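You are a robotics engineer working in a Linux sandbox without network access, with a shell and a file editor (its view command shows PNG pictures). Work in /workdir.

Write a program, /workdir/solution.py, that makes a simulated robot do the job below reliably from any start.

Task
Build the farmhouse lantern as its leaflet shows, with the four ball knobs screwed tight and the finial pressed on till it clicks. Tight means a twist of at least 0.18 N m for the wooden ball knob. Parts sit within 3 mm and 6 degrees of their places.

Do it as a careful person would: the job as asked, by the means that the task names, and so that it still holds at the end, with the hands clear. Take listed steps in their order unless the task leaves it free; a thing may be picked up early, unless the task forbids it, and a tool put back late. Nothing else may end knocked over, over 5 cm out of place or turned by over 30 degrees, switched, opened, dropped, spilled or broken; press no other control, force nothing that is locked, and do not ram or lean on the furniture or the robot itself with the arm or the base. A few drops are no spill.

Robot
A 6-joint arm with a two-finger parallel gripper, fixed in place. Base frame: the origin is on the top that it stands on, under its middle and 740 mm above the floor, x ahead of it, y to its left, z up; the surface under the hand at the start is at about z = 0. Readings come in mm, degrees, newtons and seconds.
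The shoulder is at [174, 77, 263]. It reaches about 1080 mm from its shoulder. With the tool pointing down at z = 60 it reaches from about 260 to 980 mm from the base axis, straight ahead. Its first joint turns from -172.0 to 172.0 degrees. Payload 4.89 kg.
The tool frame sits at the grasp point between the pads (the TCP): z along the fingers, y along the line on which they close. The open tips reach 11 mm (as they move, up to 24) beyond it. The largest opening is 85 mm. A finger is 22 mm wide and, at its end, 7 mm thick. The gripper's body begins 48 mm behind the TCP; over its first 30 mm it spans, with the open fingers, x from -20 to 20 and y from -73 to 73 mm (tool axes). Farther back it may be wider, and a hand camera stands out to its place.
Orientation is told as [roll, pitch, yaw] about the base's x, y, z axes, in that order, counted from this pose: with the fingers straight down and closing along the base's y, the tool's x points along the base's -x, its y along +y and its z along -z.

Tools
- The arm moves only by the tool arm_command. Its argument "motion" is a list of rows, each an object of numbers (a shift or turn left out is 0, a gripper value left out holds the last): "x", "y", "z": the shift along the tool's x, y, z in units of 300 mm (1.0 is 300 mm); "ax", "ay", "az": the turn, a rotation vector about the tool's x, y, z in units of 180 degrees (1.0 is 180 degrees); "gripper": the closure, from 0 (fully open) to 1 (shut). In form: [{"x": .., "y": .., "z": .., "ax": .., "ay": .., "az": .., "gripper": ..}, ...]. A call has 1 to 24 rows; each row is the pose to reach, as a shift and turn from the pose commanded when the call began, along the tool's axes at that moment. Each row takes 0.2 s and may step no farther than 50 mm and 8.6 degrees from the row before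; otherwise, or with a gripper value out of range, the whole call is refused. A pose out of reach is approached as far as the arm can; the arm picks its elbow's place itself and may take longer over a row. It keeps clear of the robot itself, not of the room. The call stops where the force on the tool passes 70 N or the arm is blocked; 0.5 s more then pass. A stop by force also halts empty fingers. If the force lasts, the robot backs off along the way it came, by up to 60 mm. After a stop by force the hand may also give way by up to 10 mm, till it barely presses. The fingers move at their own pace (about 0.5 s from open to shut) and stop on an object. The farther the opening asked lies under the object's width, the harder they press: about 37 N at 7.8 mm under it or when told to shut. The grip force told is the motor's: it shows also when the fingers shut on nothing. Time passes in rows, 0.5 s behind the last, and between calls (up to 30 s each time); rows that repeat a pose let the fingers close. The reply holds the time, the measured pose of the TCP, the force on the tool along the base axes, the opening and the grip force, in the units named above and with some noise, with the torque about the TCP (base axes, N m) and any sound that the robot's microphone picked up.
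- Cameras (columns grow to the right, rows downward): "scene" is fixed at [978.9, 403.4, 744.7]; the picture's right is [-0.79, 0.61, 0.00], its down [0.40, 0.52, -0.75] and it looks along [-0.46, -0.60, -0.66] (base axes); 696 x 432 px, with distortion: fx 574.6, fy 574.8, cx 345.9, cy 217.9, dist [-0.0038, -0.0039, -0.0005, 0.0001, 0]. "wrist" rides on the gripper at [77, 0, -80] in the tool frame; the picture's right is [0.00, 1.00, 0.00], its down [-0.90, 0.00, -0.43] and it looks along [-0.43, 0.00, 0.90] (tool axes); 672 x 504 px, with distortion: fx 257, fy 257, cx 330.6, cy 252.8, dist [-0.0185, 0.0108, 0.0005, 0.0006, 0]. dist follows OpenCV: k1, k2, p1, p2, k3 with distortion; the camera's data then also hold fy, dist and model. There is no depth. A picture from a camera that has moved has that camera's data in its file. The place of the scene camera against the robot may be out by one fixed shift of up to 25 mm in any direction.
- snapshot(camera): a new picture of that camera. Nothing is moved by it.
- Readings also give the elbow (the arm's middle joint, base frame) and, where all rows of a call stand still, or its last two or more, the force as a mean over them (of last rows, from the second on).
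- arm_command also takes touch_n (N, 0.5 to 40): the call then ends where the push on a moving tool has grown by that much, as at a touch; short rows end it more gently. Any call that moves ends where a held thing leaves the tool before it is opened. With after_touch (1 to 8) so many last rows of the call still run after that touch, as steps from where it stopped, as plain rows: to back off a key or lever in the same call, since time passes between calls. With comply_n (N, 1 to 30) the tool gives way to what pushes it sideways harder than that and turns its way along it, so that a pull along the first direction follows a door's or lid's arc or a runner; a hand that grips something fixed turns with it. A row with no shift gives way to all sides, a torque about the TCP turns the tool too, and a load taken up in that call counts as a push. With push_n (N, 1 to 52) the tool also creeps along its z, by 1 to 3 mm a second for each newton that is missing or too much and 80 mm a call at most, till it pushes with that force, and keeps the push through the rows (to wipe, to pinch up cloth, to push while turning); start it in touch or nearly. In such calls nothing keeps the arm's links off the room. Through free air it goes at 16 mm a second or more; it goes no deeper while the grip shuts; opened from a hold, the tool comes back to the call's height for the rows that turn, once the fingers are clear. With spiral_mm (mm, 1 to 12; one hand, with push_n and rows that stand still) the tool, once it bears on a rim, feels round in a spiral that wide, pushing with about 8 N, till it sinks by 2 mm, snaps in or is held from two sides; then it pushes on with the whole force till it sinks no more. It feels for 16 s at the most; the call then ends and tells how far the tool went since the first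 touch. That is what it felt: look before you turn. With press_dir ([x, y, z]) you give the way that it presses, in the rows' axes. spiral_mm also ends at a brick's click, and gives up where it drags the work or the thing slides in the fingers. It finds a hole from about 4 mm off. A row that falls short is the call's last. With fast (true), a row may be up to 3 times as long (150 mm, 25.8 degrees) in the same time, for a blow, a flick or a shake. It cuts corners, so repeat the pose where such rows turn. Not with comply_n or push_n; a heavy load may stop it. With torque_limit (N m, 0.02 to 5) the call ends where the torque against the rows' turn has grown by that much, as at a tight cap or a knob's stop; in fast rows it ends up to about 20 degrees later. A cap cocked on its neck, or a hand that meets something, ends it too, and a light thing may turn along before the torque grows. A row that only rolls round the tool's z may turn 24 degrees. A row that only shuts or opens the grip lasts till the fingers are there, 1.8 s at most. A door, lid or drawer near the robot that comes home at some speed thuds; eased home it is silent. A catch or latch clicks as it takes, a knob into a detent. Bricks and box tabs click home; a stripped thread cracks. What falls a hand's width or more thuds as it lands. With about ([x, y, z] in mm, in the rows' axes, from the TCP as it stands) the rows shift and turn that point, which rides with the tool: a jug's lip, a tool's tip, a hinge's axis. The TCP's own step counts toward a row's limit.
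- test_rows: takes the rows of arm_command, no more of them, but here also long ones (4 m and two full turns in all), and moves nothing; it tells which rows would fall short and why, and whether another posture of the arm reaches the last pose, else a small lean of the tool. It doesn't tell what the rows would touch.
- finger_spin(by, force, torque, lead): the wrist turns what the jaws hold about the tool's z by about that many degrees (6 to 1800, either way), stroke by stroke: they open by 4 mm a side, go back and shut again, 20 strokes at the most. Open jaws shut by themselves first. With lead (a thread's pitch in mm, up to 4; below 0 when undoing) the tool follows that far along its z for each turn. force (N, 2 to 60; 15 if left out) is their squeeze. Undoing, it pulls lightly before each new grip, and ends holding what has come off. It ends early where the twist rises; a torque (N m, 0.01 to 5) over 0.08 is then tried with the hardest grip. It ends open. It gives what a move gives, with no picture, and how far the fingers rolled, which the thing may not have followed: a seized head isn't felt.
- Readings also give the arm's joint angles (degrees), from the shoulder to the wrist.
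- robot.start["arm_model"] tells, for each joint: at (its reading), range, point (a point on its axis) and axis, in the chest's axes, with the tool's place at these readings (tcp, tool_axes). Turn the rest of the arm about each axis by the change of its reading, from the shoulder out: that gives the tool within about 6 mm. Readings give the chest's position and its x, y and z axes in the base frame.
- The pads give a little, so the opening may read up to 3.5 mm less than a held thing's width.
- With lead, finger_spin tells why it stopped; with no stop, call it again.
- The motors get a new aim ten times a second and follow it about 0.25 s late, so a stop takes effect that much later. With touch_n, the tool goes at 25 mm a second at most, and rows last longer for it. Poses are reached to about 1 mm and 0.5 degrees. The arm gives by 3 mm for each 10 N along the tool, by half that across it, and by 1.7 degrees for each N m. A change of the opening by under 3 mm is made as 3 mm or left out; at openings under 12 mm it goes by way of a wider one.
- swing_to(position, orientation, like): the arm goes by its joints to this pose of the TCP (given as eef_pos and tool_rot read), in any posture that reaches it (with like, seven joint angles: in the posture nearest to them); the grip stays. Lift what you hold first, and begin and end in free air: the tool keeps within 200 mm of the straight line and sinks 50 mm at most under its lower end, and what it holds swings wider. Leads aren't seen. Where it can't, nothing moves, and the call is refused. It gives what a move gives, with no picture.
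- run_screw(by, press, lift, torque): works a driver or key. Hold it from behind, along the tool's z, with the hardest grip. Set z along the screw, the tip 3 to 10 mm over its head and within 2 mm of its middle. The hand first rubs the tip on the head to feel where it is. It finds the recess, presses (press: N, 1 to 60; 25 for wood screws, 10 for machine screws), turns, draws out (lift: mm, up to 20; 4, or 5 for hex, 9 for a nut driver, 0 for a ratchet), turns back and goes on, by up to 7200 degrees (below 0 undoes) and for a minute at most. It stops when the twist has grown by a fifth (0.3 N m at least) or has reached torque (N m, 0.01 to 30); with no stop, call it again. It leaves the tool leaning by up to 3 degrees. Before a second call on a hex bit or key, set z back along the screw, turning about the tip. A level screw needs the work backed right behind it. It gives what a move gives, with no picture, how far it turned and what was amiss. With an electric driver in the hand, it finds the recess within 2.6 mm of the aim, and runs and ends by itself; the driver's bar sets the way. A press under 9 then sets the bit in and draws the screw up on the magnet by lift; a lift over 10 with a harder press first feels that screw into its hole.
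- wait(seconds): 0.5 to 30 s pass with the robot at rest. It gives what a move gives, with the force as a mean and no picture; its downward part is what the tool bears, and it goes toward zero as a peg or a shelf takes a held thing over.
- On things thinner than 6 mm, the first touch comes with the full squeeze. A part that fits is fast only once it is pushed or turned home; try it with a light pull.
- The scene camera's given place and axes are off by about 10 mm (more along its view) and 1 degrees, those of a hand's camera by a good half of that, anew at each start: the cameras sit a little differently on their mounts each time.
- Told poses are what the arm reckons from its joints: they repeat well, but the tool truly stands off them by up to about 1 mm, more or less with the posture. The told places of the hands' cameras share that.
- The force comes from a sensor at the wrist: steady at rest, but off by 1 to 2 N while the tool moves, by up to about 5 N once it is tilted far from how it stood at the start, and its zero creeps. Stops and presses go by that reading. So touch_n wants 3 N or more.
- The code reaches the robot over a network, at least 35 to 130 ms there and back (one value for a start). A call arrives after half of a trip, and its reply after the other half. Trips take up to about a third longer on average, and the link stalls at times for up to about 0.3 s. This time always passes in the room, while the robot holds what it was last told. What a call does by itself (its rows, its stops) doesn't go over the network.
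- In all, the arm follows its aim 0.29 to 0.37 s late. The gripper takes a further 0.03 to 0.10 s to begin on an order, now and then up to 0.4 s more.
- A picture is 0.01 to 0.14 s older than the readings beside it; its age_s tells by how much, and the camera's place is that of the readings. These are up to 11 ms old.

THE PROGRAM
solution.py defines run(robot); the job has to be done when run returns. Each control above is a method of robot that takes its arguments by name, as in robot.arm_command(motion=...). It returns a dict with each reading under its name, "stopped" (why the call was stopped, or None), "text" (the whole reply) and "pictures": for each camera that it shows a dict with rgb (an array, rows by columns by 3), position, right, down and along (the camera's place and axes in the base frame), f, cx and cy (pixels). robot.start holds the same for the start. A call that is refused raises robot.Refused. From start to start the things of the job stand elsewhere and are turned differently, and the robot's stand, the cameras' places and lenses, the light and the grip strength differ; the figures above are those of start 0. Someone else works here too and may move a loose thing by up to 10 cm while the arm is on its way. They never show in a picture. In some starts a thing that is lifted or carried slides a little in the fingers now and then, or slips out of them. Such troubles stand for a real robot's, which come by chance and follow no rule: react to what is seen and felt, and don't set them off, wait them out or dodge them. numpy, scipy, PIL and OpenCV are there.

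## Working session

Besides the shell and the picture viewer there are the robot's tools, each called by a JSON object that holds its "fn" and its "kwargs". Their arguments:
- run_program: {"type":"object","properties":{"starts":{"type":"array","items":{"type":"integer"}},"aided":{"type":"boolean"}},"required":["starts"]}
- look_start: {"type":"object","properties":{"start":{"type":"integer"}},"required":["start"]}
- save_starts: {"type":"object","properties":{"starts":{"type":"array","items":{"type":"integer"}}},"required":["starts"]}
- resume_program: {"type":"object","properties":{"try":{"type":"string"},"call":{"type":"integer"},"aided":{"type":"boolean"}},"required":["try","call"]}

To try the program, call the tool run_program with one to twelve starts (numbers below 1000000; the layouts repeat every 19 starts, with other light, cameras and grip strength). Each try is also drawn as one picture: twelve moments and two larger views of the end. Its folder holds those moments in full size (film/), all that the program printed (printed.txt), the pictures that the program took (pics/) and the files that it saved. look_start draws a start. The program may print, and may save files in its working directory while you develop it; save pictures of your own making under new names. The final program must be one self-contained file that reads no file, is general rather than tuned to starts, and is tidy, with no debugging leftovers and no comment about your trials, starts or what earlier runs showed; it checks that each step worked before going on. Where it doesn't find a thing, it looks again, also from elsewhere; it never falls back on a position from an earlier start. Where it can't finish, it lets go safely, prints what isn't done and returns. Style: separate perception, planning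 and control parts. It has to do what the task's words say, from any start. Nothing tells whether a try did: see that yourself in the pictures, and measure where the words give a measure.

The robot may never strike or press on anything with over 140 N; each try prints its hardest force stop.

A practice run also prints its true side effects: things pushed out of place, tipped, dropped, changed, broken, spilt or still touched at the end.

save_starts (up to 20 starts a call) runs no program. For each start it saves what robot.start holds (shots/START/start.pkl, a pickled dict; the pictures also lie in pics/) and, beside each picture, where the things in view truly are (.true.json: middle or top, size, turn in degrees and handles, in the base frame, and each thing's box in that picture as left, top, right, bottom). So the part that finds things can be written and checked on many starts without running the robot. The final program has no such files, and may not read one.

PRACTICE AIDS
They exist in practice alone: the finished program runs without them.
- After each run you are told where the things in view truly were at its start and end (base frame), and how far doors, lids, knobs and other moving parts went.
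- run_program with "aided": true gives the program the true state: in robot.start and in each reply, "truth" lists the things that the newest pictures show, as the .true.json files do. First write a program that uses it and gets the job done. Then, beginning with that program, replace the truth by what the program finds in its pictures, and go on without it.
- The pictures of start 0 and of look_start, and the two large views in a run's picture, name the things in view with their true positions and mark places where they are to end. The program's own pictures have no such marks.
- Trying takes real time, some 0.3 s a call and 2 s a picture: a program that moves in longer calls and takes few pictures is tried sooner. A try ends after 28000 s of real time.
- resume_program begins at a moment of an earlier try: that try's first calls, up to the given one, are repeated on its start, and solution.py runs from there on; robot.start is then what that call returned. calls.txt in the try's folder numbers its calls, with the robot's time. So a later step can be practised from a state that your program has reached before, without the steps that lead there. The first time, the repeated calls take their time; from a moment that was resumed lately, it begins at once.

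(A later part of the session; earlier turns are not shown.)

```bash
cd /workdir && cat src/50_job.py
```

```text
# ======================================================================================================================
# The job
# ======================================================================================================================

TABLE_LOW, TABLE_HIGH = (-150, -600), (1050, 110)
SURVEY = [((600, -100, 290), 0, 0), ((830, -100, 270), 0, 0), ((800, -330, 270), 0, 0), ((800, -350, 270), -70, 0),
          ((600, -370, 290), -90, 0), ((400, -370, 290), -90, 0), ((190, -400, 290), -110, 0), ((130, -400, 290), -170, 0),
          ((300, -280, 290), -180, 0), ((500, -200, 290), -180, 0), ((500, -200, 290), -90, 25), ((500, -250, 290), 0, -20),
          ((400, -130, 290), 70, 0), ((680, -130, 290), 90, 0)]
SEARCH_PLACES = [np.array([x, y, FLOORS[1]]) for x in (30, 280, 540, 800) for y in (-480, -260, -40) if x > 100 or y < -300]
SEARCH_REACH = 180.0
PROBES = [(0, 0), (0, 0), (1.8, 0), (-1.8, 0), (0, 1.8), (0, -1.8)]
ENTERED = {KNOB: 3.5, FINIAL: 4.0}    # how far these slip on to their pins before they resist
KNOB_TORQUE, KNOB_TIGHT, KNOB_PITCH = 0.26, 0.22, 1.0     # N m asked for, N m accepted, mm a turn
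FINIAL_PUSHES = (20, 27, 34, 42)
CONE_HEIGHT = 38.7                    # where the tips of the nearly shut fingers bear on the finial


class Builder:
    def __init__(self, robot):
        self.arm, self.chain = Arm(robot), Chain(robot.start)
        self.room = None
        self.held = None          # the part in the hand, in the tool's frame
        self.width = None         # the opening at which it was gripped
        self.last_place = None    # where a part was last handled
        self.goal = None          # the pose for which the hand last set out
        self.doubts = []          # places where things may not be as they were last seen
        self.alarms = []          # what single pictures have called into question in the present step
        self.fast = False         # whether the part of the present step is screwed tight or has clicked

    # ---- moving ----

    def move(self, *keys, **options):
        """Goes through the key poses; tells whether a touch ended the move."""
        stopped = self.arm.through(*keys, **options)
        if self.held and self.arm.opening < self.width - 5:
            name, self.held = self.held.shape.name, None
            self.doubts.append(self.arm.tool[:3, 3] * (1, 1, 0))
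            raise Slipped(f"the {name} slipped out of the fingers")
        if stopped and "touch_n" not in options or self.arm.hindered:
            raise Blocked(f"the arm was stopped: {stopped}")
        return bool(stopped)

    def travel(self, goal, opening=None, then=None):
        """Goes over everything to a pose, if the robot can get there and on to a further one."""
        arm = self.arm
        keys = self.room.route(arm.aim, goal, max(arm.opening, opening or 0), self.held)
        ends = [goal] if then is None else [goal, then]
        self.goal = ends[-1]
        if not arm.can_follow(keys[:-1] + ends):
            self.room.shunned.append((self.goal, (0, 2)))
            raise OutOfReach("a pose is out of the robot's reach")
        self.move(*keys, opening=opening)

    # ---- looking ----

    def confirmed(self, good, alarm):
        """Whether a single picture bears out what is expected; if not, that is a trouble, unless a closer look has
        twice found nothing amiss."""
        if not good and self.alarms.count(alarm) < 2:
            self.alarms.append(alarm)
            raise Trouble(alarm)
        return good

    def survey(self):
        """Looks over the whole table, calibrates the camera and finds the kit."""
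        arm, views = self.arm, []
        self.move(shifted(arm.tool, max(300 - arm.tool[2, 3], 0) * EZ))
        for place, yaw, lean in SURVEY:
            self.move(pose(place, hand_down(yaw, lean)))
            views.append(arm.look())
        specks = calibrate(arm.camera, views)
        balance_colours(arm.camera, views, TABLE_LOW, TABLE_HIGH)
        parts = find_parts(views, TABLE_LOW, TABLE_HIGH, KIT)
        if not any(part.shape is BASE for part in parts):
            raise Trouble("the base was not found")
        parts = [examine(part, best_views(part, views, 8), parts) if part.shape is BASE else part for part in parts]
        for _ in range(3):
            refine_mount(arm.camera, [(part, best_views(part, views, 8)) for part in parts if part.score > 0.55], parts)
            parts = [fit(part, best_views(part, views, 8), stiffness(3, 3), (3, 2), parts) for part in parts]
        fixtures = Fixtures(Chart(views, TABLE_LOW, TABLE_HIGH), specks, [part for part in parts if part.shape in (BASE, ROOF)])
        self.room = Room(self.chain, fixtures, [tidied(part) for part in parts])
        self.last_place = self.room.base.middle
        trace("survey", *[show(part) for part in self.room.parts], sep="\n")  #D

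    def look_at(self, place, count, distance, screens=None):
        """Views of a place from several sides, past the screens or else past all parts round it."""
        views = []
        if screens is None:
            screens = [part for part in [Room.PLATE, *self.room.near(place, 150)] if part.distance(place[None])[0] > 12]
        for tool in look_poses(self.room, place, self.arm.yaw, distance, views, screens):
            with contextlib.suppress(OutOfReach):
                self.travel(tool, None if self.held else FULL_OPENING)
                views.append(self.arm.look())
            if len(views) == count:
                break
        return views

    def recheck(self, part, views):
        """Puts a new fit of a loose part in the place of the old one; strikes the part out if it is not there."""
        room = self.room
        room.loose.remove(part)
        seen = examine(part, views, room.near(part.middle, 150))
        trace("examine", show(part), "->", show(seen), len(views))  #D
        sketch(views[-1], [seen], room.near(part.middle, 150), views[:-1])  #D
        if not credible(seen):
            return None
        room.loose.append(seen)
        return seen

    def look_about(self, place):
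        """Takes stock of the loose parts round a place."""
        room, views = self.room, self.look_at(place, 4, 210)
        for part in list(room.loose):
            if np.linalg.norm((part.middle - place)[:2]) < SEARCH_REACH and len(best_views(part, views)) > 1:
                self.recheck(part, best_views(part, views))
        found = find_parts(views, place[:2] - SEARCH_REACH, place[:2] + SEARCH_REACH, room.missing(), room.parts)
        trace("look about", place, [show(part) for part in found])  #D
        room.loose += [part for part in found if credible(part)]

    def find(self, step):
        """A loose part for the step, seen from close by; the table is searched if none is where it was."""
        places = [self.last_place] + sorted(SEARCH_PLACES, key=lambda place: np.linalg.norm(place - self.last_place))
        for misses in range(2 * len(places)):
            part = easiest(self.room, step, self.arm.yaw)
            if part:
                place = part.at(min(part.shape.height / 2, 25))
                views = self.look_at(place, 2 + (part.shape is KNOB) + min(misses, 2), 125 + part.shape.radius / 3)
                seen = self.recheck(part, views) if len(views) > 1 else part
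                if seen:
                    return seen
                self.look_about(place * (1, 1, 0))
            elif places:
                self.look_about(places.pop(0))
        raise Trouble(f"no {step.shape.name} was found")

    def find_lantern(self):
        """Finds the lantern anew: it may have rocked on the mat's edge, or someone may have moved it."""
        room = self.room
        views = self.look_at(room.base.middle, 4, 270, screens=[])
        base = find_base(room.base, room.built, views, room.near(room.base.middle, 200)[len(room.lantern):])
        trace("lantern", show(room.base), "->", show(base), len(views))  #D
        if base.score < 0.35:
            raise Trouble("the lantern was not found")
        room.base = base

    def sight(self, step):
        """Sees the held part and what it goes on to in one picture."""
        room, view = self.room, self.arm.look()
        held, landmark = fit_held(self.held, view), room.landmark
        others = [part for part in room.lantern if part.shape is not landmark.shape] + [held]
        seen = fit(landmark, [view], stiffness((3, 3, 0.5), (0.3, 0.3, 2)), (8, 4, 2, 2), others)
        base = room.base.moved(seen.pose @ inv(landmark.pose))
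        shown = [held, seen]  #D
        if landmark.shape is ROOF:
            pin = step.pin.moved(base.pose)
            seen_pin = find_pin(pin, view, [held])
            base = base.moved(pose(seen_pin.middle - pin.middle))
            trace("pin %.2f" % seen_pin.score, seen_pin.middle - pin.middle); shown.append(seen_pin)  #D
        now = held.moved(inv(view.tool))  #D
        trace("sight held %.2f" % held.score, now.pose[:3, 3], (now.pose - self.held.pose)[:3, 3], turn_of(now.pose @ inv(self.held.pose)), "base %.2f" % seen.score, (base.at(178) - room.base.at(178)), turn_of(base.pose @ inv(room.base.pose)))  #D
        sketch(view, shown, others)  #D
        if self.confirmed(seen.score > 0.3, "the lantern is no longer where it was"):
            room.base = base
        if self.confirmed(held.score > 0.3, f"the {step.shape.name} has shifted in the fingers"):
            self.held = held.moved(inv(view.tool))

    def inspect(self, step):
        """Looks from several sides for the step's part on the lantern, at any height."""
        room, seat = self.room, self.room.seat(step)
        views = self.look_at(seat.middle, 3, 190)
        room.threaded = find_threaded(seat, np.arange(0, step.rise, 9), views, room.lantern)
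        if not room.threaded:
            self.doubts.append(room.base.middle * (1, 1, 0))

    def is_done(self, step):
        part = self.room.threaded
        return bool(part and part.score and np.linalg.norm(part.middle - self.room.seat(step).middle) < 3.5
                    and (self.fast or step.shape not in (KNOB, FINIAL)))

    # ---- handling ----

    def take(self, part, grasp):
        arm, room, name = self.arm, self.room, part.shape.name
        tool = grasp.tool(part)
        self.travel(backed(tool, APPROACH), grasp.opening, tool)
        view = arm.look()
        seen = fit(part, [view], stiffness((4, 4, 0.5), (0.7, 0.7, 4)), (8, 4, 2, 2), room.without(part).near(part.middle, 150))
        trace("pregrasp", show(part), "->", show(seen))  #D
        sketch(view, [seen])  #D
        self.last_place = part.middle * (1, 1, 0)
        self.doubts.append(self.last_place)
        if self.confirmed(seen.score > 0.45 * part.score and np.linalg.norm(seen.middle - part.middle) < 4,
                          f"the {name} is no longer where it was"):
            part.pose = seen.pose
        tool = grasp.tool(part)
        self.move(backed(tool, 35))
        if self.move(tool, pace=10, touch_n=5) and np.linalg.norm((arm.tool - tool)[:3, 3]) > 2.5:
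            room.shunned.append((tool, (1,)))
            raise Trouble(f"the fingers met something on the way to the {name}")
        arm.set_opening(0)
        held = Part(part.shape, inv(grasp.hand))
        held.pose[[0, 2], 3] = (inv(arm.tool) @ part.pose)[[0, 2], 3]
        view = arm.look()  #D
        trace("gripped %.2f" % fit_held(held, view).score, arm.opening, (fit_held(held, view).moved(inv(view.tool)).pose - held.pose)[:3, 3])  #D
        if not -5 < arm.opening - grasp.width < 3:
            raise Trouble(f"the {name} was missed")
        if part.shape is RAIL:
            self.confirmed(fit_held(held, arm.look()).score > 0.55, "the rail is not gripped where it should be")
        self.doubts.pop()
        self.room = room.without(part)
        self.held, self.width = held, arm.opening
        self.move(shifted(arm.aim, 25 * EZ), pace=15)

    def release(self, spare):
        self.arm.set_opening(self.width + spare)
        self.held = None
        self.move(backed(self.arm.aim, 12), backed(self.arm.aim, APPROACH), pace=30)

    def set_down(self, down):
        """Sets the held part down on the mat."""
        arm, tool = self.arm, down.pose @ inv(self.held.pose)
        self.travel(shifted(tool, 30 * EZ), then=tool)
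        self.move(shifted(tool, -4 * EZ), pace=6, touch_n=4)
        trace("down", (arm.tool - tool)[:3, 3])  #D
        self.last_place = down.middle * (1, 1, 0)
        if (arm.tool - tool)[2, 3] > 11:
            self.doubts.append(self.last_place)
            raise Trouble(f"something is in the way of setting the {down.shape.name} down")
        self.release(10)
        if down.shape is RAIL:
            down = resting(RAIL, spin(EZ, heading(down.pose[:3, 0])), self.last_place + FLOORS[1] * EZ)
        self.room.loose.append(tidied(Part(down.shape, down.pose, 1.0)))

    def put_aside(self):
        """Sets the held part down on a free place, the right way up if the hand's hold allows it."""
        arm, shape = self.arm, self.held.shape
        part, grasp = self.held.moved(arm.tool), Grasp(inv(self.held.pose), self.width, self.width + 10, 0, np.eye(4))
        for rot in (np.eye(3), spin(EY, 90), part.pose[:3, :3]):
            down = clears_floor(shape, rot, grasp) and landing(self.room, part, grasp, rot, arm.yaw)
            if down:
                return self.set_down(down)
        raise Trouble(f"there is no room to set the {shape.name} down")

    def free(self, part, step):
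        """Brings a part that the hand can't grip into the open: a rail is drawn by a hole, anything else is pushed."""
        arm, room = self.arm, self.room
        hooked = part.shape is RAIL and part.tilt < STANDING and plan_tow(room, part, step, arm.yaw)
        plan = hooked or (part in room.loose and plan_shove(room, part))
        if not plan:
            raise Trouble(f"the hand can't get at the {step.shape.name}")
        tool, pull, after = plan
        trace("tow", bool(hooked), show(part), tool[:3, 3], tool[:3, 2], pull, show(after))  #D
        self.travel(backed(tool, APPROACH), POKE_OPENING, tool)
        self.move(backed(tool, 25))
        if hooked:
            self.move(backed(tool, 12), shifted(tool, 5 * EZ), shifted(tool, -5 * EZ), pace=2.5, touch_n=3)
            self.move(shifted(arm.tool, -0.7 * EZ))
        else:
            self.move(tool, pace=5, touch_n=4)
        self.move(shifted(arm.aim, pull), pace=4, touch_n=12 if hooked else 6)
        self.move(shifted(arm.aim, 12 * EZ), shifted(backed(arm.aim, APPROACH), 12 * EZ), pace=20)
        self.last_place = (part.middle + after.middle) / 2 * (1, 1, 0)
        part.pose = after.pose
        self.look_about(self.last_place)

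    def withdraw(self):
        """Gets the hand out from between things."""
        arm = self.arm
        if arm.tool[2, 3] < ROD_TOP + 80:
            if not self.held:
                arm.set_opening(min(arm.opening + 10, FULL_OPENING))
            self.move(backed(arm.aim, 40), shifted(backed(arm.aim, 40), 30 * EZ), pace=20)

    def pick(self, part, step):
        """Takes the part in the hand in the best way that the robot can reach; gives the plan, or None."""
        for _ in range(25):
            plan = plan_pick(self.room, part, step, self.arm.yaw)
            with contextlib.suppress(OutOfReach):
                if plan:
                    trace("plan", show(part), "merit %.0f" % plan[0].merit, "lean %.0f" % angle_between((part.pose @ plan[0].hand)[:3, 2], -EZ), plan[1] and show(plan[1]))  #D
                    self.take(part, plan[0])
                return plan
        return None

    def fetch(self, step):
        """Takes a part for the step in the hand, after standing it up or moving it if need be."""
        for _ in range(5):
            part = self.room.threaded or self.find(step)
            plan = self.pick(part, step)
            if plan is None:
                self.free(part, step)
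            elif plan[1] is None:
                return
            else:
                self.set_down(plan[1])
        raise Trouble(f"the {step.shape.name} does not stay as it is set down")

    def wriggle(self, twist):
        """Circles the held part while it bears lightly on a ledge, so that it slips past it."""
        start = self.arm.aim
        self.move(*(start @ pose((0.7 + 0.5 * share) * level(1080 * share) + (1 + 1.5 * share) * EZ,
                                 spin(EZ, twist * np.sin(4 * np.pi * share))) for share in np.linspace(0, 1, 19)),
                  start @ pose(2.5 * EZ))

    def lower(self, step, aim, short):
        """Lowers the held part from over its entry; tells whether it went as deep as it should."""
        arm, up, stalls, left = self.arm, self.room.base.axis, 0, step.rise
        while True:
            self.move(shifted(aim, (short - 2) * up), pace=5, touch_n=5)
            before, left = left, (arm.tool - aim)[:3, 3] @ up
            trace("left", left, "rise", step.rise, "short", short, (inv(self.room.seat(step).pose) @ arm.tool @ self.held.pose)[:3, 3])  #D
            if left < (step.rise - ENTERED[step.shape] if step.shape in ENTERED else short + 3.5):
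                return True
            stalls += before - left < 8
            if stalls > (1 if left > step.rise - 12 else 3):
                return False
            self.wriggle(0.8 if step.shape in (RAIL, ROOF) else 0)

    def insert(self, step):
        """Threads the held part on and lowers it as far as the hand can go; gives the hand's pose for the seat."""
        room = self.room
        turn = seating(room, step, self.held, self.arm.yaw)
        if turn is None:
            raise Trouble(f"the hand has no room to set the {step.shape.name} on")
        tool, up = seated_hand(room, step, self.held, turn), room.base.axis
        self.travel(shifted(tool, max(step.rise, ROD_TOP - step.seat[2, 3] - 40) * up) @ pose(step.view_from),
                    then=shifted(tool, release_height(room, step, tool)[0] * up))
        if step.entry < ROD_TOP:
            self.sight(step)
        for probe in PROBES:
            self.move(shifted(seated_hand(room, step, self.held, turn), step.rise * up) @ pose(step.view_from), pace=30)
            self.sight(step)
            aim, up = seated_hand(room, step, self.held, turn) @ pose((*probe, 0)), room.base.axis
            short, gap = release_height(room, step, aim)
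            if not gap:
                raise Trouble(f"the hand has no room to set the {step.shape.name} on")
            self.move(shifted(aim, (step.rise + 14) * up), shifted(aim, (step.rise + 5) * up))
            if self.lower(step, aim, short):
                return aim
            self.move(shifted(aim, (step.rise + 10) * up), pace=15)
        raise Trouble(f"the {step.shape.name} does not go on")

    def screw_tight(self, seated):
        """Screws the knob between the fingers down its rod till the twist is high enough."""
        arm, up = self.arm, self.room.base.axis
        for _ in range(5):
            if arm.screw(1440, KNOB_TORQUE, KNOB_PITCH) >= KNOB_TIGHT:
                self.fast = True
                return self.release(14)
            if arm.opening < self.width / 2:
                break
            left = max((arm.tool - seated)[:3, 3] @ up, 0)
            self.move(pose(seated[:3, 3] + left * up, align(arm.tool[:3, 2], -up) @ arm.tool[:3, :3]))
        raise Trouble("the knob does not get tight")

    def screw_on_further(self, step):
        """Goes back to a knob that is on its rod, and tightens it."""
        room, knob, seat = self.room, self.room.threaded, self.room.seat(step)
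        rise = max((knob.middle - seat.middle) @ seat.axis, 0) * seat.axis
        grasp = best_grasp(room.without(knob), seat, top_grasps(seat, (0,)), self.arm.yaw)
        if not grasp:
            raise Trouble("the hand has no room to turn the knob")
        seated, self.width = grasp.tool(seat), grasp.width
        self.travel(backed(seated, APPROACH), grasp.opening, seated)
        self.move(shifted(seated, rise), pace=10, touch_n=5)
        self.screw_tight(seated)

    def press_home(self, step):
        """Presses on the cone of the finial, harder each time, till it clicks."""
        arm, seat = self.arm, self.room.seat(step)
        tool = pose(seat.at(CONE_HEIGHT + tip_reach(POKE_OPENING)), align(arm.tool[:3, 2], -seat.axis) @ arm.tool[:3, :3])
        self.travel(backed(tool, 40), POKE_OPENING, tool)
        self.move(backed(tool, 10))
        for push in FINIAL_PUSHES:
            if not arm.clicked:
                self.move(backed(tool, -1 - 0.7 * push), pace=2.5, touch_n=push)
                trace("pressed", push, (inv(tool) @ arm.tool)[:3, 3])  #D
        arm.through(backed(tool, 10), pace=10, opening=30)
        self.move(backed(tool, 50))
        self.fast = arm.clicked

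    def nudge(self, step):
        """Pushes down the higher end of a rail that has jammed on its rods."""
        seat = self.room.seat(step)
        plan = plan_nudge(self.room, self.room.threaded, seat, self.arm.yaw)
        if not plan:
            raise Trouble("the hand can't get at the jammed rail")
        first, last = plan
        trace("nudge", first[:3, 3], last[:3, 3], first[:3, 2])  #D
        above = shifted(first, 8 * seat.axis)
        self.travel(backed(above, APPROACH), NUDGE_OPENING, last)
        self.move(above, pace=20)
        self.move(shifted(last, -3 * seat.axis), pace=3, touch_n=10)
        self.move(above, backed(above, APPROACH), pace=20)

    def set_on(self, step):
        """Puts the held part on the lantern, and makes it fast if it is a knob or the finial."""
        self.fast = self.arm.clicked = False
        try:
            seated = self.insert(step)
        except Slipped:
            if np.linalg.norm((self.doubts[-1] - self.room.base.middle)[:2]) < BASE.radius:
                self.room.threaded = self.room.seat(step)
            raise
        self.room.threaded, self.held = self.room.seat(step), None
        if step.shape is KNOB:
            return self.screw_tight(seated)
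        self.release(10)
        if step.shape is FINIAL:
            self.press_home(step)

    def advance(self, step):
        """Does what the step still needs, and takes a look at the outcome."""
        part = self.room.threaded
        if part and step.shape is KNOB:
            self.screw_on_further(step)
        elif part and step.shape is FINIAL:
            self.press_home(step)
        elif part and step.shape is RAIL and (inv(self.room.base.pose) @ part.pose)[2, 3] < LEDGE - 6:
            self.nudge(step)
        else:
            self.fetch(step)
            self.set_on(step)
        seat = self.room.seat(step)
        self.room.threaded = find_threaded(seat, (0,), [self.arm.look()], self.room.lantern) or seat

    # ---- the whole job ----

    def recover(self, step):
        """Gets back to a known state after a trouble: the hand free and empty, and the table as it is now."""
        self.withdraw()
        self.find_lantern()
        if self.room.threaded:
            self.inspect(step)
        while self.doubts and not self.room.threaded:
            self.look_about(self.doubts.pop())
        if self.held:
            self.put_aside()

    def do_step(self, step):
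        for attempt in range(10):
            try:
                if attempt:
                    self.recover(step)
                if not self.is_done(step):
                    self.advance(step)
                if not self.is_done(step):
                    raise Trouble(f"the {step.shape.name} is not firmly on its seat")
                self.room.built.append(step)
                self.room.threaded, self.doubts, self.alarms = None, [], []
                return
            except Trouble as trouble:
                trace("TROUBLE", trouble)  #D
                if isinstance(trouble, Blocked) and self.goal is not None:
                    self.room.shunned.append((self.goal, (0, 2)))
                last = trouble
        raise last

    def build(self):
        if self.room is None:
            self.survey()
        for step in leaflet_steps()[len(self.room.built):]:
            checkpoint(self, step)  #D
            self.do_step(step)

    def leave(self):
        """Lets go of what is held, and takes the hand well clear."""
        for action in (self.withdraw, self.put_aside):
            with contextlib.suppress(Trouble):
                if self.held:
                    action()
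        with contextlib.suppress(Trouble):
            self.withdraw()
            self.move(shifted(self.arm.aim, max(380 - self.arm.tool[2, 3], 0) * EZ))


def run(robot):
    builder = Builder(robot)
    resume(builder)  #D
    try:
        builder.build()
        print("The lantern is built.")
    except Trouble as trouble:
        rest = leaflet_steps()[len(builder.room.built) if builder.room else 0:]
        print(f"Stopped because {trouble}. Not done: {', '.join(step.shape.name for step in rest)}.")
    finally:
        builder.leave()
```

```bash
cd /workdir && cat dev/lib.py dev/show.sh dev/debug.py; grep -n "step 15" runs/028_start86/log.txt | head -2
```

```text
import glob,pickle,json,os,sys,time
src=''.join(open(f).read() for f in sorted(glob.glob('/workdir/src/*.py')))
src+=open('/workdir/dev/debug.py').read()
open('/tmp/_all.py','w').write(src)
exec(compile(src,'/tmp/_all.py','exec'))
_D['dir']='/tmp/replay';os.makedirs('/tmp/replay',exist_ok=True)
np.set_printoptions(precision=2,suppress=True,linewidth=170)
def survey_dir(i): return [d for d in glob.glob(f'/workdir/runs/00[567]_start{i}')][0]
def start_camera(i):
    s=pickle.load(open(f'/workdir/shots/{i%19}/start.pkl','rb'))
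    return Camera(s['pictures']['wrist'],pose(s['eef_pos'],Rotation.from_euler('xyz',s['tool_rot'],degrees=True).as_matrix()@FINGERS_DOWN))
def load_old(d,cam):
    V=[]
    for p in pickle.load(open(d+'/log.pkl','rb')):
        if p['cam']!='wrist': continue
        p['rgb']=cv2.imdecode(p['png'],1); v=View(cam,p,p['eef'],p['opening']); v.tag=p['tag']; V.append(v)
    return V
def survey(i):
    cam=start_camera(i); V=load_old(survey_dir(i),cam); f=f'/workdir/dev/cal{i}.pkl'
    if os.path.exists(f): cam.mount,sp=pickle.load(open(f,'rb'))
    else:
        sp=calibrate(cam,V); pickle.dump((cam.mount,sp),open(f,'wb'))
    return cam,V,sp
def truth(i):
    return json.load(open(f'/workdir/shots/{i%19}/pics/000_scene.true.json'))['things']
def save(name,rgb): cv2.imwrite(f'/workdir/v/{name}.png',np.ascontiguousarray(np.clip(rgb,0,255).astype(np.uint8)[...,::-1]))
def tile(ims,n):
    h=max(i.shape[0] for i in ims);w=max(i.shape[1] for i in ims)
    ims=[np.pad(i,((0,h-i.shape[0]),(0,w-i.shape[1]),(0,0))) for i in ims]
    ims+= [np.zeros_like(ims[0])]*(-len(ims)%n)
    return np.vstack([np.hstack(ims[k:k+n]) for k in range(0,len(ims),n)])
def crop(v,c,r,n=330,parts=(),others=(),gamma=1,col=(0,255,0)):
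    c=np.array(c,float);d=unit(c-v.eye);a=np.cross(d,EZ) if abs(d[2])<.995 else EX;a=unit(a);b=np.cross(d,a)
    u,w=np.meshgrid(np.linspace(-r,r,n),np.linspace(-r,r,n))
    o=cv2.remap(v.rgb,v.project(c+u[...,None]*a+w[...,None]*b).astype('f4'),None,cv2.INTER_CUBIC)
    o=(255*(o/255.)**gamma).astype(np.uint8)
    for p in parts:
        P=visible_outline(p,v,others)[0]-v.eye;P=P*((c-v.eye)@d/(P@d))[:,None]+v.eye-c
        for x,y in zip(P@a,P@b): cv2.circle(o,(int(((x+r)/2/r*(n-1))*8),int(((y+r)/2/r*(n-1))*8)),7,col,-1,shift=3)
    return o
def lying(shape,c,h,mid=None):
    R=align(EZ,level(h));return Part(shape,pose(np.array(c)-R[:,2]*(mid or shape.height/2),R))

byname={s.name:s for s in KIT}
def found(i,V):
    f=f'/workdir/dev/found{i}.pkl'
    if os.path.exists(f): return [Part(byname[n],p,s) for n,p,s in pickle.load(open(f,'rb'))]
    F=find_parts(V,(-150,-600),(1050,110),KIT); pickle.dump([(p.shape.name,p.pose,p.score) for p in F],open(f,'wb')); return F
class _B: pass
def state(run,call):
    d='/workdir/runs/'+run; b=_B(); b.arm=_B(); b.arm.camera=Camera.__new__(Camera); b.chain=Chain.__new__(Chain); load_state(d,call,b); return b
def calls(run): return pickle.load(open('/workdir/runs/'+run+'/calls.pkl','rb'))[1]
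def view_at(b,C,k):
    """view of the snapshot that is call number k (1-based)"""
    p=dict(C[k-1][2]['pictures']['wrist']); p['rgb']=cv2.imdecode(p['rgb'],1)
    r=next(c[2] for c in C[k-1::-1] if c and 'eef_pos' in c[2]); return View(b.arm.camera,p,r['eef_pos'],r['opening'])
def make_room(i):
    f=f'/workdir/dev/room{i}.pkl'
    st=pickle.load(open(f'/workdir/shots/{i}/start.pkl','rb'))
    if not os.path.exists(f):
        lo,hi=TABLE_LOW,TABLE_HIGH
        cam,V,sp=survey(i); balance_colours(cam,V,lo,hi); F=found(i,V)
        room=Room(Chain(st),Fixtures(Chart(V,lo,hi),sp,[p for p in F if p.shape in (BASE,ROOF)]),F)
        room.base=examine(room.base,best_views(room.base,V),[])
        room.loose=[examine(p,best_views(p,V),[]) if abs(room.fixtures.inside_mat(p.middle))<p.shape.radius and p.shape is not KNOB else p for p in room.loose]
        pickle.dump(({**room.fixtures.__dict__,'chart':None},[_flat(p) for p in room.parts]),open(f,'wb'))
    d,P=pickle.load(open(f,'rb')); fx=Fixtures.__new__(Fixtures); fx.__dict__.update(d)
    return Room(Chain(st),fx,[_part(*p) for p in P])
def topmap(room,s=1,x0=-200,y0=100,w=1300,h=800):
    fx=room.fixtures; im=np.zeros((int(h*s),int(w*s),3),np.uint8)
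    for P,c in ((fx.points,(90,90,90)),(fx.points[fx.points[:,2]>9],(255,0,0)),(room.STAND,(0,0,255)),*[(p.surface,(0,255,0)) for p in room.parts]):
        for x,y,z in P[::2]: cv2.circle(im,(int((x-x0)*s),int((y0-y)*s)),1,c)
    return im
show () 
{ 
    awk -v a=$2 -v b=$3 -F'[][]' '$2>=a && $2<=b' runs/$1/log.txt | sed 's/  */ /g; s/the force on the tool changed by as much as was asked/TOUCH/g; s/; the commanded pose now lies on the row.s line, as far along as the tool got//' | cut -c1-${4:-200}
}
show "$@"


# ---- development only ----
import pickle, time, traceback
np.set_printoptions(precision=2, suppress=True, linewidth=220)
_D = dict(log=None, calls=[], sk=[], t0=time.time())
def trace(*a, **k):
    if _D['log'] is None: _D['log'] = open(_D.get('dir', '.') + '/log.txt', 'w')
    print('[%d]' % len(_D['calls']), *[round(x, 2) if isinstance(x, float) else x for x in a], **k, file=_D['log']); _D['log'].flush()
def extras(r):
    return [x for x in r['text'].split('\n') if x.split(':')[0] not in ('clock', 'eef_pos', 'tool_rot', 'force', 'moment', 'opening', 'finger_force', 'joint angles', 'elbow', 'chest position', 'chest axes', "joints allow a turn about the tool's z of", 'mean force') and not x.startswith(('hardest', 'stops so far', 'stopped'))] or ''
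def show(p):
    return '%s %s tilt %.1f hd %.1f sc %.2f' % (p.shape.name, p.middle.round(1), angle_between(p.axis, EZ), heading(p.axis) if p.axis[2] < .8 else heading(p.pose[:, 0]), p.score)
def sketch(view, parts, others=(), more=()):
    ims = []
    for v in [*more, view]:
        im = cv2.resize(v.rgb, None, fx=2, fy=2, interpolation=cv2.INTER_CUBIC)
        for p, c in zip(parts, [(0, 255, 0), (255, 0, 255), (255, 255, 0)] * 9):
            P = visible_outline(p, v, [o for o in others if o is not p])[0]
            for x, y in (v.project(P) if len(P) else ()): cv2.circle(im, (int((2 * x + .5) * 8), int((2 * y + .5) * 8)), 6, c, -1, shift=3)
        if len(more):
            h = int(np.clip(parts[0].shape.radius * 3.5, 110, 240)); c = np.clip(2 * v.project(parts[0].middle), h, (1344 - h, 1008 - h)).astype(int)
            im = im[c[1] - h:c[1] + h, c[0] - h:c[0] + h]
        ims.append(im)
    _D['k'] = _D.get('k', 0) + 1 if _D.get('last') == len(_D['calls']) else 0; _D['last'] = len(_D['calls'])
    cv2.imwrite(_D.get('dir', '.') + '/sk%03d%s.jpg' % (len(_D['calls']), '_%d' % _D['k'] if _D['k'] else ''), np.hstack(ims)[..., ::-1], [1, 85])
RESUME = None
def _flat(p): return (p.shape.name, p.pose, p.score)
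def _part(n, p, s): return Part(next(x for x in KIT if x.name == n), p, s)
def checkpoint(b, step):
    trace('=====', len(b.room.built), step.shape.name, step.seat[:3, 3], 'clock', b.arm.reply['clock'])
    f = dict(b.room.fixtures.__dict__); f['chart'] = None
    if not _D.get('fx'): pickle.dump((f, b.arm.camera.__dict__, b.chain.__dict__), open(_D.get('dir', '.') + '/ck.pkl', 'wb')); _D['fx'] = 1
    pickle.dump((len(b.room.built), _flat(b.room.base), [_flat(p) for p in b.room.loose], b.arm.aim, b.last_place, b.arm.camera.mount, b.room.shunned), open(_D.get('dir', '.') + '/ck%03d.pkl' % len(_D['calls']), 'wb'))
def load_state(d, call, b):
    f, cam, ch = pickle.load(open(d + '/ck.pkl', 'rb'))
    n, base, loose, aim, last, mount, shunned = pickle.load(open(d + '/ck%03d.pkl' % call, 'rb'))
    fx = Fixtures.__new__(Fixtures); fx.__dict__.update(f); b.arm.camera.__dict__.update(cam); b.chain.__dict__.update(ch); b.arm.camera.mount = mount
    b.room = Room(b.chain, fx, [_part(*p) for p in [base] + loose]); b.room.built = leaflet_steps()[:n]; b.arm.aim, b.last_place, b.room.shunned = aim, last, shunned
def resume(b):
    if RESUME: load_state(*RESUME, b); _D['calls'] += [None] * RESUME[1]
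class _Rec:
    def __init__(s, robot): s.robot, s.start, s.Refused = robot, robot.start, robot.Refused
    def __getattr__(s, name):
        def call(**k):
            r = getattr(s.robot, name)(**k); c = dict(r)
            c['pictures'] = {n: {**p, 'rgb': cv2.imencode('.png', p['rgb'])[1]} for n, p in r.get('pictures', {}).items()}
            _D['calls'].append((name, k, c)); return r
        return call
_run = run
def run(robot):
    if RESUME: robot.start = {**pickle.load(open('/workdir/shots/0/start.pkl', 'rb')), **{k: v for k, v in robot.start.items() if k != 'pictures'}}
    try: _run(_Rec(robot))
    except Exception: trace(traceback.format_exc()); print(traceback.format_exc()[-600:])
    trace('END real', time.time() - _D['t0'], 'cpu', time.process_time())
    if 'dir' not in _D: pickle.dump((robot.start, _D['calls']), open('calls.pkl', 'wb'))
```

```bash
cd /workdir && grep -n "=====" runs/028_start86/log.txt | tail -7; bash dev/show.sh 028_start86 400 640 190 | grep -v "screw\|arm_command\|test_rows" | head -90
```

```text
306:[324] ===== 12 rail [  0.  50. 144.] clock 467.3
327:[348] ===== 13 rail [  0. -50. 144.] clock 497.3
351:[374] ===== 14 roof [  0.   0. 158.] clock 533.2
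388:[416] ===== 15 knob [ 50.  50. 166.] clock 584.6
442:[489] ===== 16 knob [-50.  50. 166.] clock 826.6
470:[520] ===== 17 knob [-50. -50. 166.] clock 1021.5
517:[575] ===== 18 knob [ 50. -50. 166.] clock 1241.7
knob [609.4 -72.2 14.7] tilt 0.0 hd 0.0 sc 0.48
[401] rows 9 50 {} [ 228.6 -370.6 131.2] err [ 0.08 -0.22 -0.37 0.19 0.07 0.04] F [0.5, 1.4, 0.9] op 50.5 None 
[402] pregrasp roof [ 228.1 -370.8 36.7] tilt 0.3 hd 30.2 sc 0.76 -> roof [ 228. -370.8 36.8] tilt 0.5 hd 30.2 sc 0.71
[403] rows 3 None {} [ 228.2 -370.2 96.1] err [-0.15 0.21 -0.55 -0.1 0.25 0.04] F [-0.3, 1.1, 0.8] op 50.5 None 
[404] rows 5 None {'touch_n': 5} [ 228.3 -371.2 61.7] err [ 0.13 -0.59 0.05 -0.1 0.25 0.04] F [0.0, 0.9, 1.3] op 50.5 None 
[405] rows 2 0 {} [ 228.3 -371.2 61.7] err [ 0.1 -0.44 0.04 0. 0.04 0.02] F [-0.6, 1.3, 1.9] op 32.0 None 
[406] gripped 0.64 32.0 [ 0.03 0.29 -0. ]
[407] rows 4 None {} [ 228.5 -370.8 86.3] err [ 0.3 -0.04 -0.36 -0.05 0.13 0.02] F [-0.8, 1.5, -1.0] op 32.0 None 
[409] rows 14 None {} [ 469.5 -255.7 261.8] err [-0.47 -1.13 0.7 0.09 -0.24 0. ] F [-0.4, 0.5, -1.1] op 32.0 None 
[410] rows 3 None {} [ 469.4 -255.8 261.4] err [-0.57 -1.23 0.3 0.09 -0.24 0. ] F [-0.7, 0.7, -1.1] op 32.0 None 
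[411] sight held 0.70 [-0.32 0.31 52.99] [0.02 0.31 0.12] [-0.03 -0.58 0.02] base 0.60 [-0.3 0.34 0.01] [-0.01 0.01 0.15]
[412] rows 4 None {} [ 430.2 -254.1 244.6] err [ 0. 0.35 0.27 -0.17 -0.14 -0.16] F [-0.2, 0.4, -0.3] op 32.0 None 
[413] rows 7 None {'touch_n': 5} [ 429.9 -254.9 219.6] err [-0.22 -0.4 2.27 0.03 -0.04 -0.17] F [-0.4, 1.1, 2.0] op 32.0 stopped in row 7: TOUCH 
[413] left 0.27 rise 20.0 short 0 [-0.2 -0.37 0.27]
[414] rows 2 42.0 {} [ 429.9 -254.9 219.6] err [ 0. 0. 0. -0.1 0. 0. ] F [-0.2, 0.9, 1.2] op 42.5 None 
[415] rows 5 None {} [ 430.5 -254.2 289.4] err [-0.26 0.58 -0.19 -0.1 0. 0. ] F [-0.6, 1.5, 0.0] op 42.5 None 
[416] placed 0.62 [-0.1 -0.37 -0.63] 0.35
[416] ===== 15 knob [ 50. 50. 166.] clock 584.6
[418] rows 16 85.3 {} [ 780. -424.2 153.7] err [-0.17 0.3 0.89 -0.3 0. -0. ] F [-0.5, 1.4, 0.5] op 84.8 None 
[421] rows 9 85.3 {} [ 834.4 -370.7 128.2] err [ 0.33 -0.09 0.15 0.09 -0.32 0.17] F [1.2, 0.4, 0.9] op 84.8 None 
[424] rows 9 85.3 {} [ 780.5 -348.4 128.4] err [ 0.33 -0.11 0.35 -0.1 0.26 -0.12] F [-0.9, -1.4, 0.1] op 84.8 None 
[425] examine knob [ 780.2 -424.5 23.1] tilt 0.0 hd 0.0 sc 0.75 -> knob [ 780.7 -424.8 23.6] tilt 0.0 hd -0.0 sc 0.73 3
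[425] plan knob [ 780.7 -424.8 23.6] tilt 0.0 hd -0.0 sc 0.73 merit 14 lean 0 None
[427] rows 9 46 {} [ 780.9 -425.3 112.7] err [ 0.15 -0.55 -0.07 0.1 -0. -0.1 ] F [-0.3, 1.7, 0.6] op 46.0 None 
[428] pregrasp knob [ 780.7 -424.8 23.6] tilt 0.0 hd -0.0 sc 0.73 -> knob [ 781. -424.6 23.4] tilt 0.1 hd -0.0 sc 0.81
[429] rows 3 None {} [ 780.7 -424.6 78.2] err [-0.21 0.01 0.6 0.11 0.06 -0.1 ] F [-0.2, 0.8, 0.5] op 46.0 None 
[430] rows 5 None {'touch_n': 5} [ 780.8 -424.7 42.1] err [-0.14 -0.08 -0.5 0.11 0.06 -0.1 ] F [0.2, 1.0, 0.4] op 46.0 None 
[431] rows 2 0 {} [ 780.9 -424.7 42.7] err [-0. -0.06 0.22 0.06 0.03 -0.05] F [0.0, 0.7, 0.4] op 0.0 None 
[432] gripped 0.05 0.0 [-0.24 -0.17 -0.02]
[432] TROUBLE the knob was missed
[433] rows 2 10.0 {} [ 780.9 -424.7 42.7] err [-0. -0.06 0.22 0.06 0.03 -0.05] F [0.0, 0.3, 0.4] op 10.8 None 
[434] rows 6 None {} [ 781. -424.5 112.8] err [ 0.11 0.17 0.32 0.06 0.03 -0.05] F [-0.5, 0.7, 0.3] op 10.8 None 
[436] rows 21 85.3 {} [ 428.9 -254.2 365.8] err [-0.69 0.23 -1.53 0.1 -0. -0. ] F [-0.5, 1.0, -0.3] op 85.2 None 
[439] rows 7 85.3 {} [ 429.2 -413.5 316.3] err [-0.39 -0.36 0.53 -0.3 -0.16 0.28] F [0.3, 3.4, 0.9] op 85.2 None 
[442] rows 7 85.3 {} [ 541.9 -367.1 315.6] err [ 0.1 -0.45 -0.17 -0.13 -0.12 -0.27] F [1.8, 3.7, 0.3] op 85.2 None 
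[445] rows 7 85.3 {} [ 587.9 -254.1 316.2] err [-0.39 0.33 0.43 0.06 -0.1 0.18] F [1.8, 2.0, 0.9] op 85.2 None 
[446] lantern base [ 429.6 -254.4 97.3] tilt 0.2 hd 0.0 sc 0.72 -> base [ 429.5 -254.8 96.9] tilt 0.2 hd -0.1 sc 0.69 4
[448] rows 12 85.3 {} [ 780.8 -425.1 209.9] err [ 0.05 -0.35 -0.1 0. -0.1 -0. ] F [-0.5, 1.0, 0.3] op 85.2 None 
[451] rows 7 85.3 {} [ 780.2 -301. 170.3] err [-0.55 0.32 0.41 0. -0.06 0.02] F [-0.8, -2.1, -0.1] op 85.2 None 
[454] rows 7 85.3 {} [ 694.1 -337.6 170.2] err [ 0.63 -0.13 0.31 -0.07 0.11 -0.15] F [-1.8, -2.2, -1.7] op 85.2 None 
[457] rows 15 85.3 {} [ 730.6 -475.3 197.1] err [ 0.64 0.24 -0.24 0.23 0.09 -0.03] F [-1.0, 1.2, 0.4] op 85.2 None 
[458] examine finial [ 738. -261.5 19.4] tilt 88.5 hd -16.3 sc 0.64 -> finial [ 738.3 -261.2 20.3] tilt 87.9 hd -16.8 sc 0.80 4
[458] examine knob [ 781. -424.6 23.4] tilt 0.1 hd -0.0 sc 0.73 -> knob [ 773.1 -433.2 14.6] tilt 88.0 hd -1.3 sc 0.04 4
[458] look about [ 780.75 -424.75 0. ] ['knob [ 834.5 -374.2 23.4] tilt 0.0 hd -0.0 sc 0.68']
[460] rows 10 85.3 {} [ 838.5 -246.4 151.6] err [-0.22 0.53 -0.83 -0. 0.14 -0.07] F [-0.8, 0.6, 0.3] op 85.2 None 
[463] rows 9 85.3 {} [ 838.4 -170.9 127.3] err [-0.32 -0.19 -0.36 0.02 -0.23 0.32] F [-1.3, -0.8, -0.1] op 85.2 None 
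[466] rows 9 85.3 {} [ 784.5 -193. 127.5] err [-0.33 0.04 -0.16 0.03 0.11 0.04] F [-2.6, -1.9, -0.3] op 85.2 None 
[467] examine knob [ 838.7 -246.9 22.8] tilt 0.0 hd 0.0 sc 0.73 -> knob [ 838.7 -246.7 23.6] tilt 0.0 hd 0.0 sc 0.73 3
[467] plan knob [ 838.7 -246.7 23.6] tilt 0.0 hd 0.0 sc 0.73 merit 14 lean 0 None
[469] rows 9 46 {} [ 838.5 -246.7 112.6] err [-0.22 -0.03 -0.19 -0.07 0.07 0.1 ] F [-0.4, 1.0, 0.2] op 46.0 None 
[470] pregrasp knob [ 838.7 -246.7 23.6] tilt 0.0 hd 0.0 sc 0.73 -> knob [ 838.7 -246.5 23.4] tilt 0.1 hd 0.0 sc 0.78
[471] rows 3 None {} [ 838.9 -247. 77.7] err [ 0.25 -0.44 0.12 -0.13 0.08 0.1 ] F [-1.1, 0.9, 1.2] op 46.0 None 
[472] rows 5 None {'touch_n': 5} [ 838.8 -246.8 42. ] err [ 0.14 -0.28 -0.58 -0.13 0.08 0.1 ] F [-0.6, 0.2, 1.0] op 46.0 None 
[473] rows 2 0 {} [ 838.8 -246.8 42. ] err [ 0.11 -0.21 -0.44 -0.07 0.04 0.05] F [-0.3, 0.5, 0.7] op 27.5 None 
[474] gripped 0.57 27.5 [-0.17 0.22 -0.09]
[475] rows 4 None {} [ 838.8 -246.6 67.9] err [ 0.11 -0.01 0.46 -0.07 0.04 0.05] F [-1.2, 0.5, 0.2] op 27.5 None 
[477] rows 18 None {} [ 479.2 -203.9 250.7] err [-0.66 0.91 -0.63 0.14 0.04 -0.33] F [-0.2, 1.0, 1.0] op 27.5 None 
[478] rows 3 None {} [ 479.2 -203.9 250.7] err [-0.66 0.91 -0.63 0.14 0.04 -0.33] F [-0.5, 0.8, 0.8] op 27.5 None 
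[479] pin 0.76 [ 0.41 0.44 -0. ]
[479] sight held 0.64 [-0.09 0.15 33.34] [ 0.09 0.15 -0.28] [ 0.04 0. -0. ] base 0.67 [ 0.06 0.62 -0.07] [-0.13 0.1 -0.11]
[480] rows 4 None {} [ 480.2 -203.8 224. ] err [ 0.02 0.49 0.21 -0.04 -0.09 -0.22] F [-0.4, 1.3, 1.0] op 27.5 None 
[481] rows 5 None {'touch_n': 5} [ 480.1 -204.3 214. ] err [ 0.01 0.06 9.21 -0.11 -0.16 -0.22] F [0.1, 0.0, 1.5] op 27.5 stopped in row 4: TOUCH 
[481] left 7.21 rise 12.0 short 0 [ 0.05 -0.04 7.21]
[482] spin 1440 0.26 [ 479.4 -204.4 210.6] -195.21 F [-0.2, 0.7, 0.1] M [-0.11, -0.04, -0.02] op 41.5 None ['fingers rolled: 1140.0', 'strokes: 7']
[483] rows 3 None {} [ 479.5 -204.2 210.6] err [-0.62 0.14 0. -0.13 0.02 0. ] F [-0.1, 0.7, -0.2] op 41.5 None 
[484] spin 1440 0.26 [ 480.1 -204.2 208.5] -195.2 F [-0.1, 0.9, 1.1] M [-0.13, -0.02, 0.0] op 41.5 None ['fingers rolled: 900.0', 'strokes: 6']
[485] rows 3 None {} [ 480. -204.8 208.5] err [-0.11 -0.46 -0. -0.01 0.09 0. ] F [-0.4, 0.6, 0.5] op 41.5 None 
[486] spin 1440 0.26 [ 480.1 -203.9 208.4] -55.3 F [-0.6, 0.3, 0.6] M [-0.05, -0.08, 0.0] op 42.0 the twist at the wrist rose to the torque asked for ['fingers rolled: 130.0', 'strokes: 4']
[487] rows 2 41.5 {} [ 480.1 -203.9 208.4] err [ 0. 0. 0. -0. 0. -0.] F [-0.9, 0.4, 0.3] op 42.0 None 
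[488] rows 5 None {} [ 480.5 -204.3 278.3] err [ 0.03 -0.51 -0.1 -0. 0. -0. ] F [-0.9, 1.5, 0.2] op 42.0 None 
[489] placed 0.85 [0.12 0.15 0.83] 0.17
[489] ===== 16 knob [-50. 50. 166.] clock 826.6
[491] rows 15 85.3 {} [ 834.6 -376.2 153.2] err [ 0.05 -1.96 0.12 -0.09 0.3 -0.1 ] F [-1.0, 0.8, 0.5] op 85.2 None 
[494] rows 9 85.3 {} [ 780.3 -428.2 128.5] err [-0.36 -0.07 0.19 0.1 -0.35 -0.07] F [-1.7, 1.5, 0.1] op 85.2 None 
[497] rows 17 85.3 {} [ 865.6 -342.9 145.3] err [-0.31 -0.02 0.04 -0.01 -0.3 0. ] F [0.2, 0.2, 0.4] op 85.2 None 
[498] examine knob [ 834.5 -374.2 23.4] tilt 0.0 hd -0.0 sc 0.68 -> knob [ 834.7 -374.4 23.8] tilt 0.0 hd 0.0 sc 0.69 3
[498] plan knob [ 834.7 -374.4 23.8] tilt 0.0 hd 0.0 sc 0.69 merit 14 lean 0 None
[500] rows 7 46 {} [ 834.2 -374.8 113.2] err [-0.52 -0.36 0.2 0.05 0.19 -0.2 ] F [-0.1, 1.0, 0.7] op 46.0 None 
[501] pregrasp knob [ 834.7 -374.4 23.8] tilt 0.0 hd 0.0 sc 0.69 -> knob [ 834.6 -374.4 23.6] tilt 0.1 hd 0.0 sc 0.67
[502] rows 3 None {} [ 834.2 -374.1 77.5] err [-0.38 0.21 -0.29 0.11 0.18 -0.2 ] F [-0.5, 0.8, 1.3] op 46.0 None 
[503] rows 5 None {'touch_n': 5} [ 834.3 -374.8 42.9] err [-0.28 -0.46 0.11 -0.33 0.09 0.3 ] F [-0.5, 0.9, 1.1] op 46.0 None 
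[504] rows 2 0 {} [ 834.3 -374.8 43.1] err [-0.21 -0.34 0.29 -0.16 0.05 0.15] F [-0.3, 0.7, 1.3] op 27.5 None 
[505] gripped 0.60 27.5 [-0.62 0.32 0.35]
[506] rows 4 None {} [ 834.2 -374.6 67.6] err [-0.31 -0.14 -0.21 -0.16 0.05 0.15] F [-0.3, 0.2, 0.0] op 27.5 None 
[508] rows 21 None {} [ 380.8 -203.5 251.8] err [ 0.18 0.81 -0.64 0.32 -0.09 -0.32] F [-0.5, 1.2, 0.4] op 27.5 None 
[509] rows 3 None {} [ 381.4 -204.2 252.6] err [ 0.78 0.11 0.16 -0.11 -0.34 0.18] F [-0.7, 1.6, 0.8] op 27.5 None 
[510] pin 0.62 [-0.4 -0.32 -0. ]
[510] sight held 0.67 [ 0.8 0.12 31.84] [ 0.09 0.12 -2.67] [0.03 0.03 0. ] base 0.62 [ 0.58 -0.27 0.25] [0.1 0.07 0.32]
[511] rows 4 None {} [ 380.8 -205.1 223.4] err [ 0.05 0.05 0.23 -0.2 -0.37 -0.14] F [0.0, 1.2, 1.2] op 27.5 None 
[512] rows 5 None {'touch_n': 5} [ 380.4 -204.9 213.2] err [-0.23 0.28 9.03 -0.16 -0.23 -0.14] F [-0.1, 0.2, 0.7] op 27.5 stopped in row 4: TOUCH 
```

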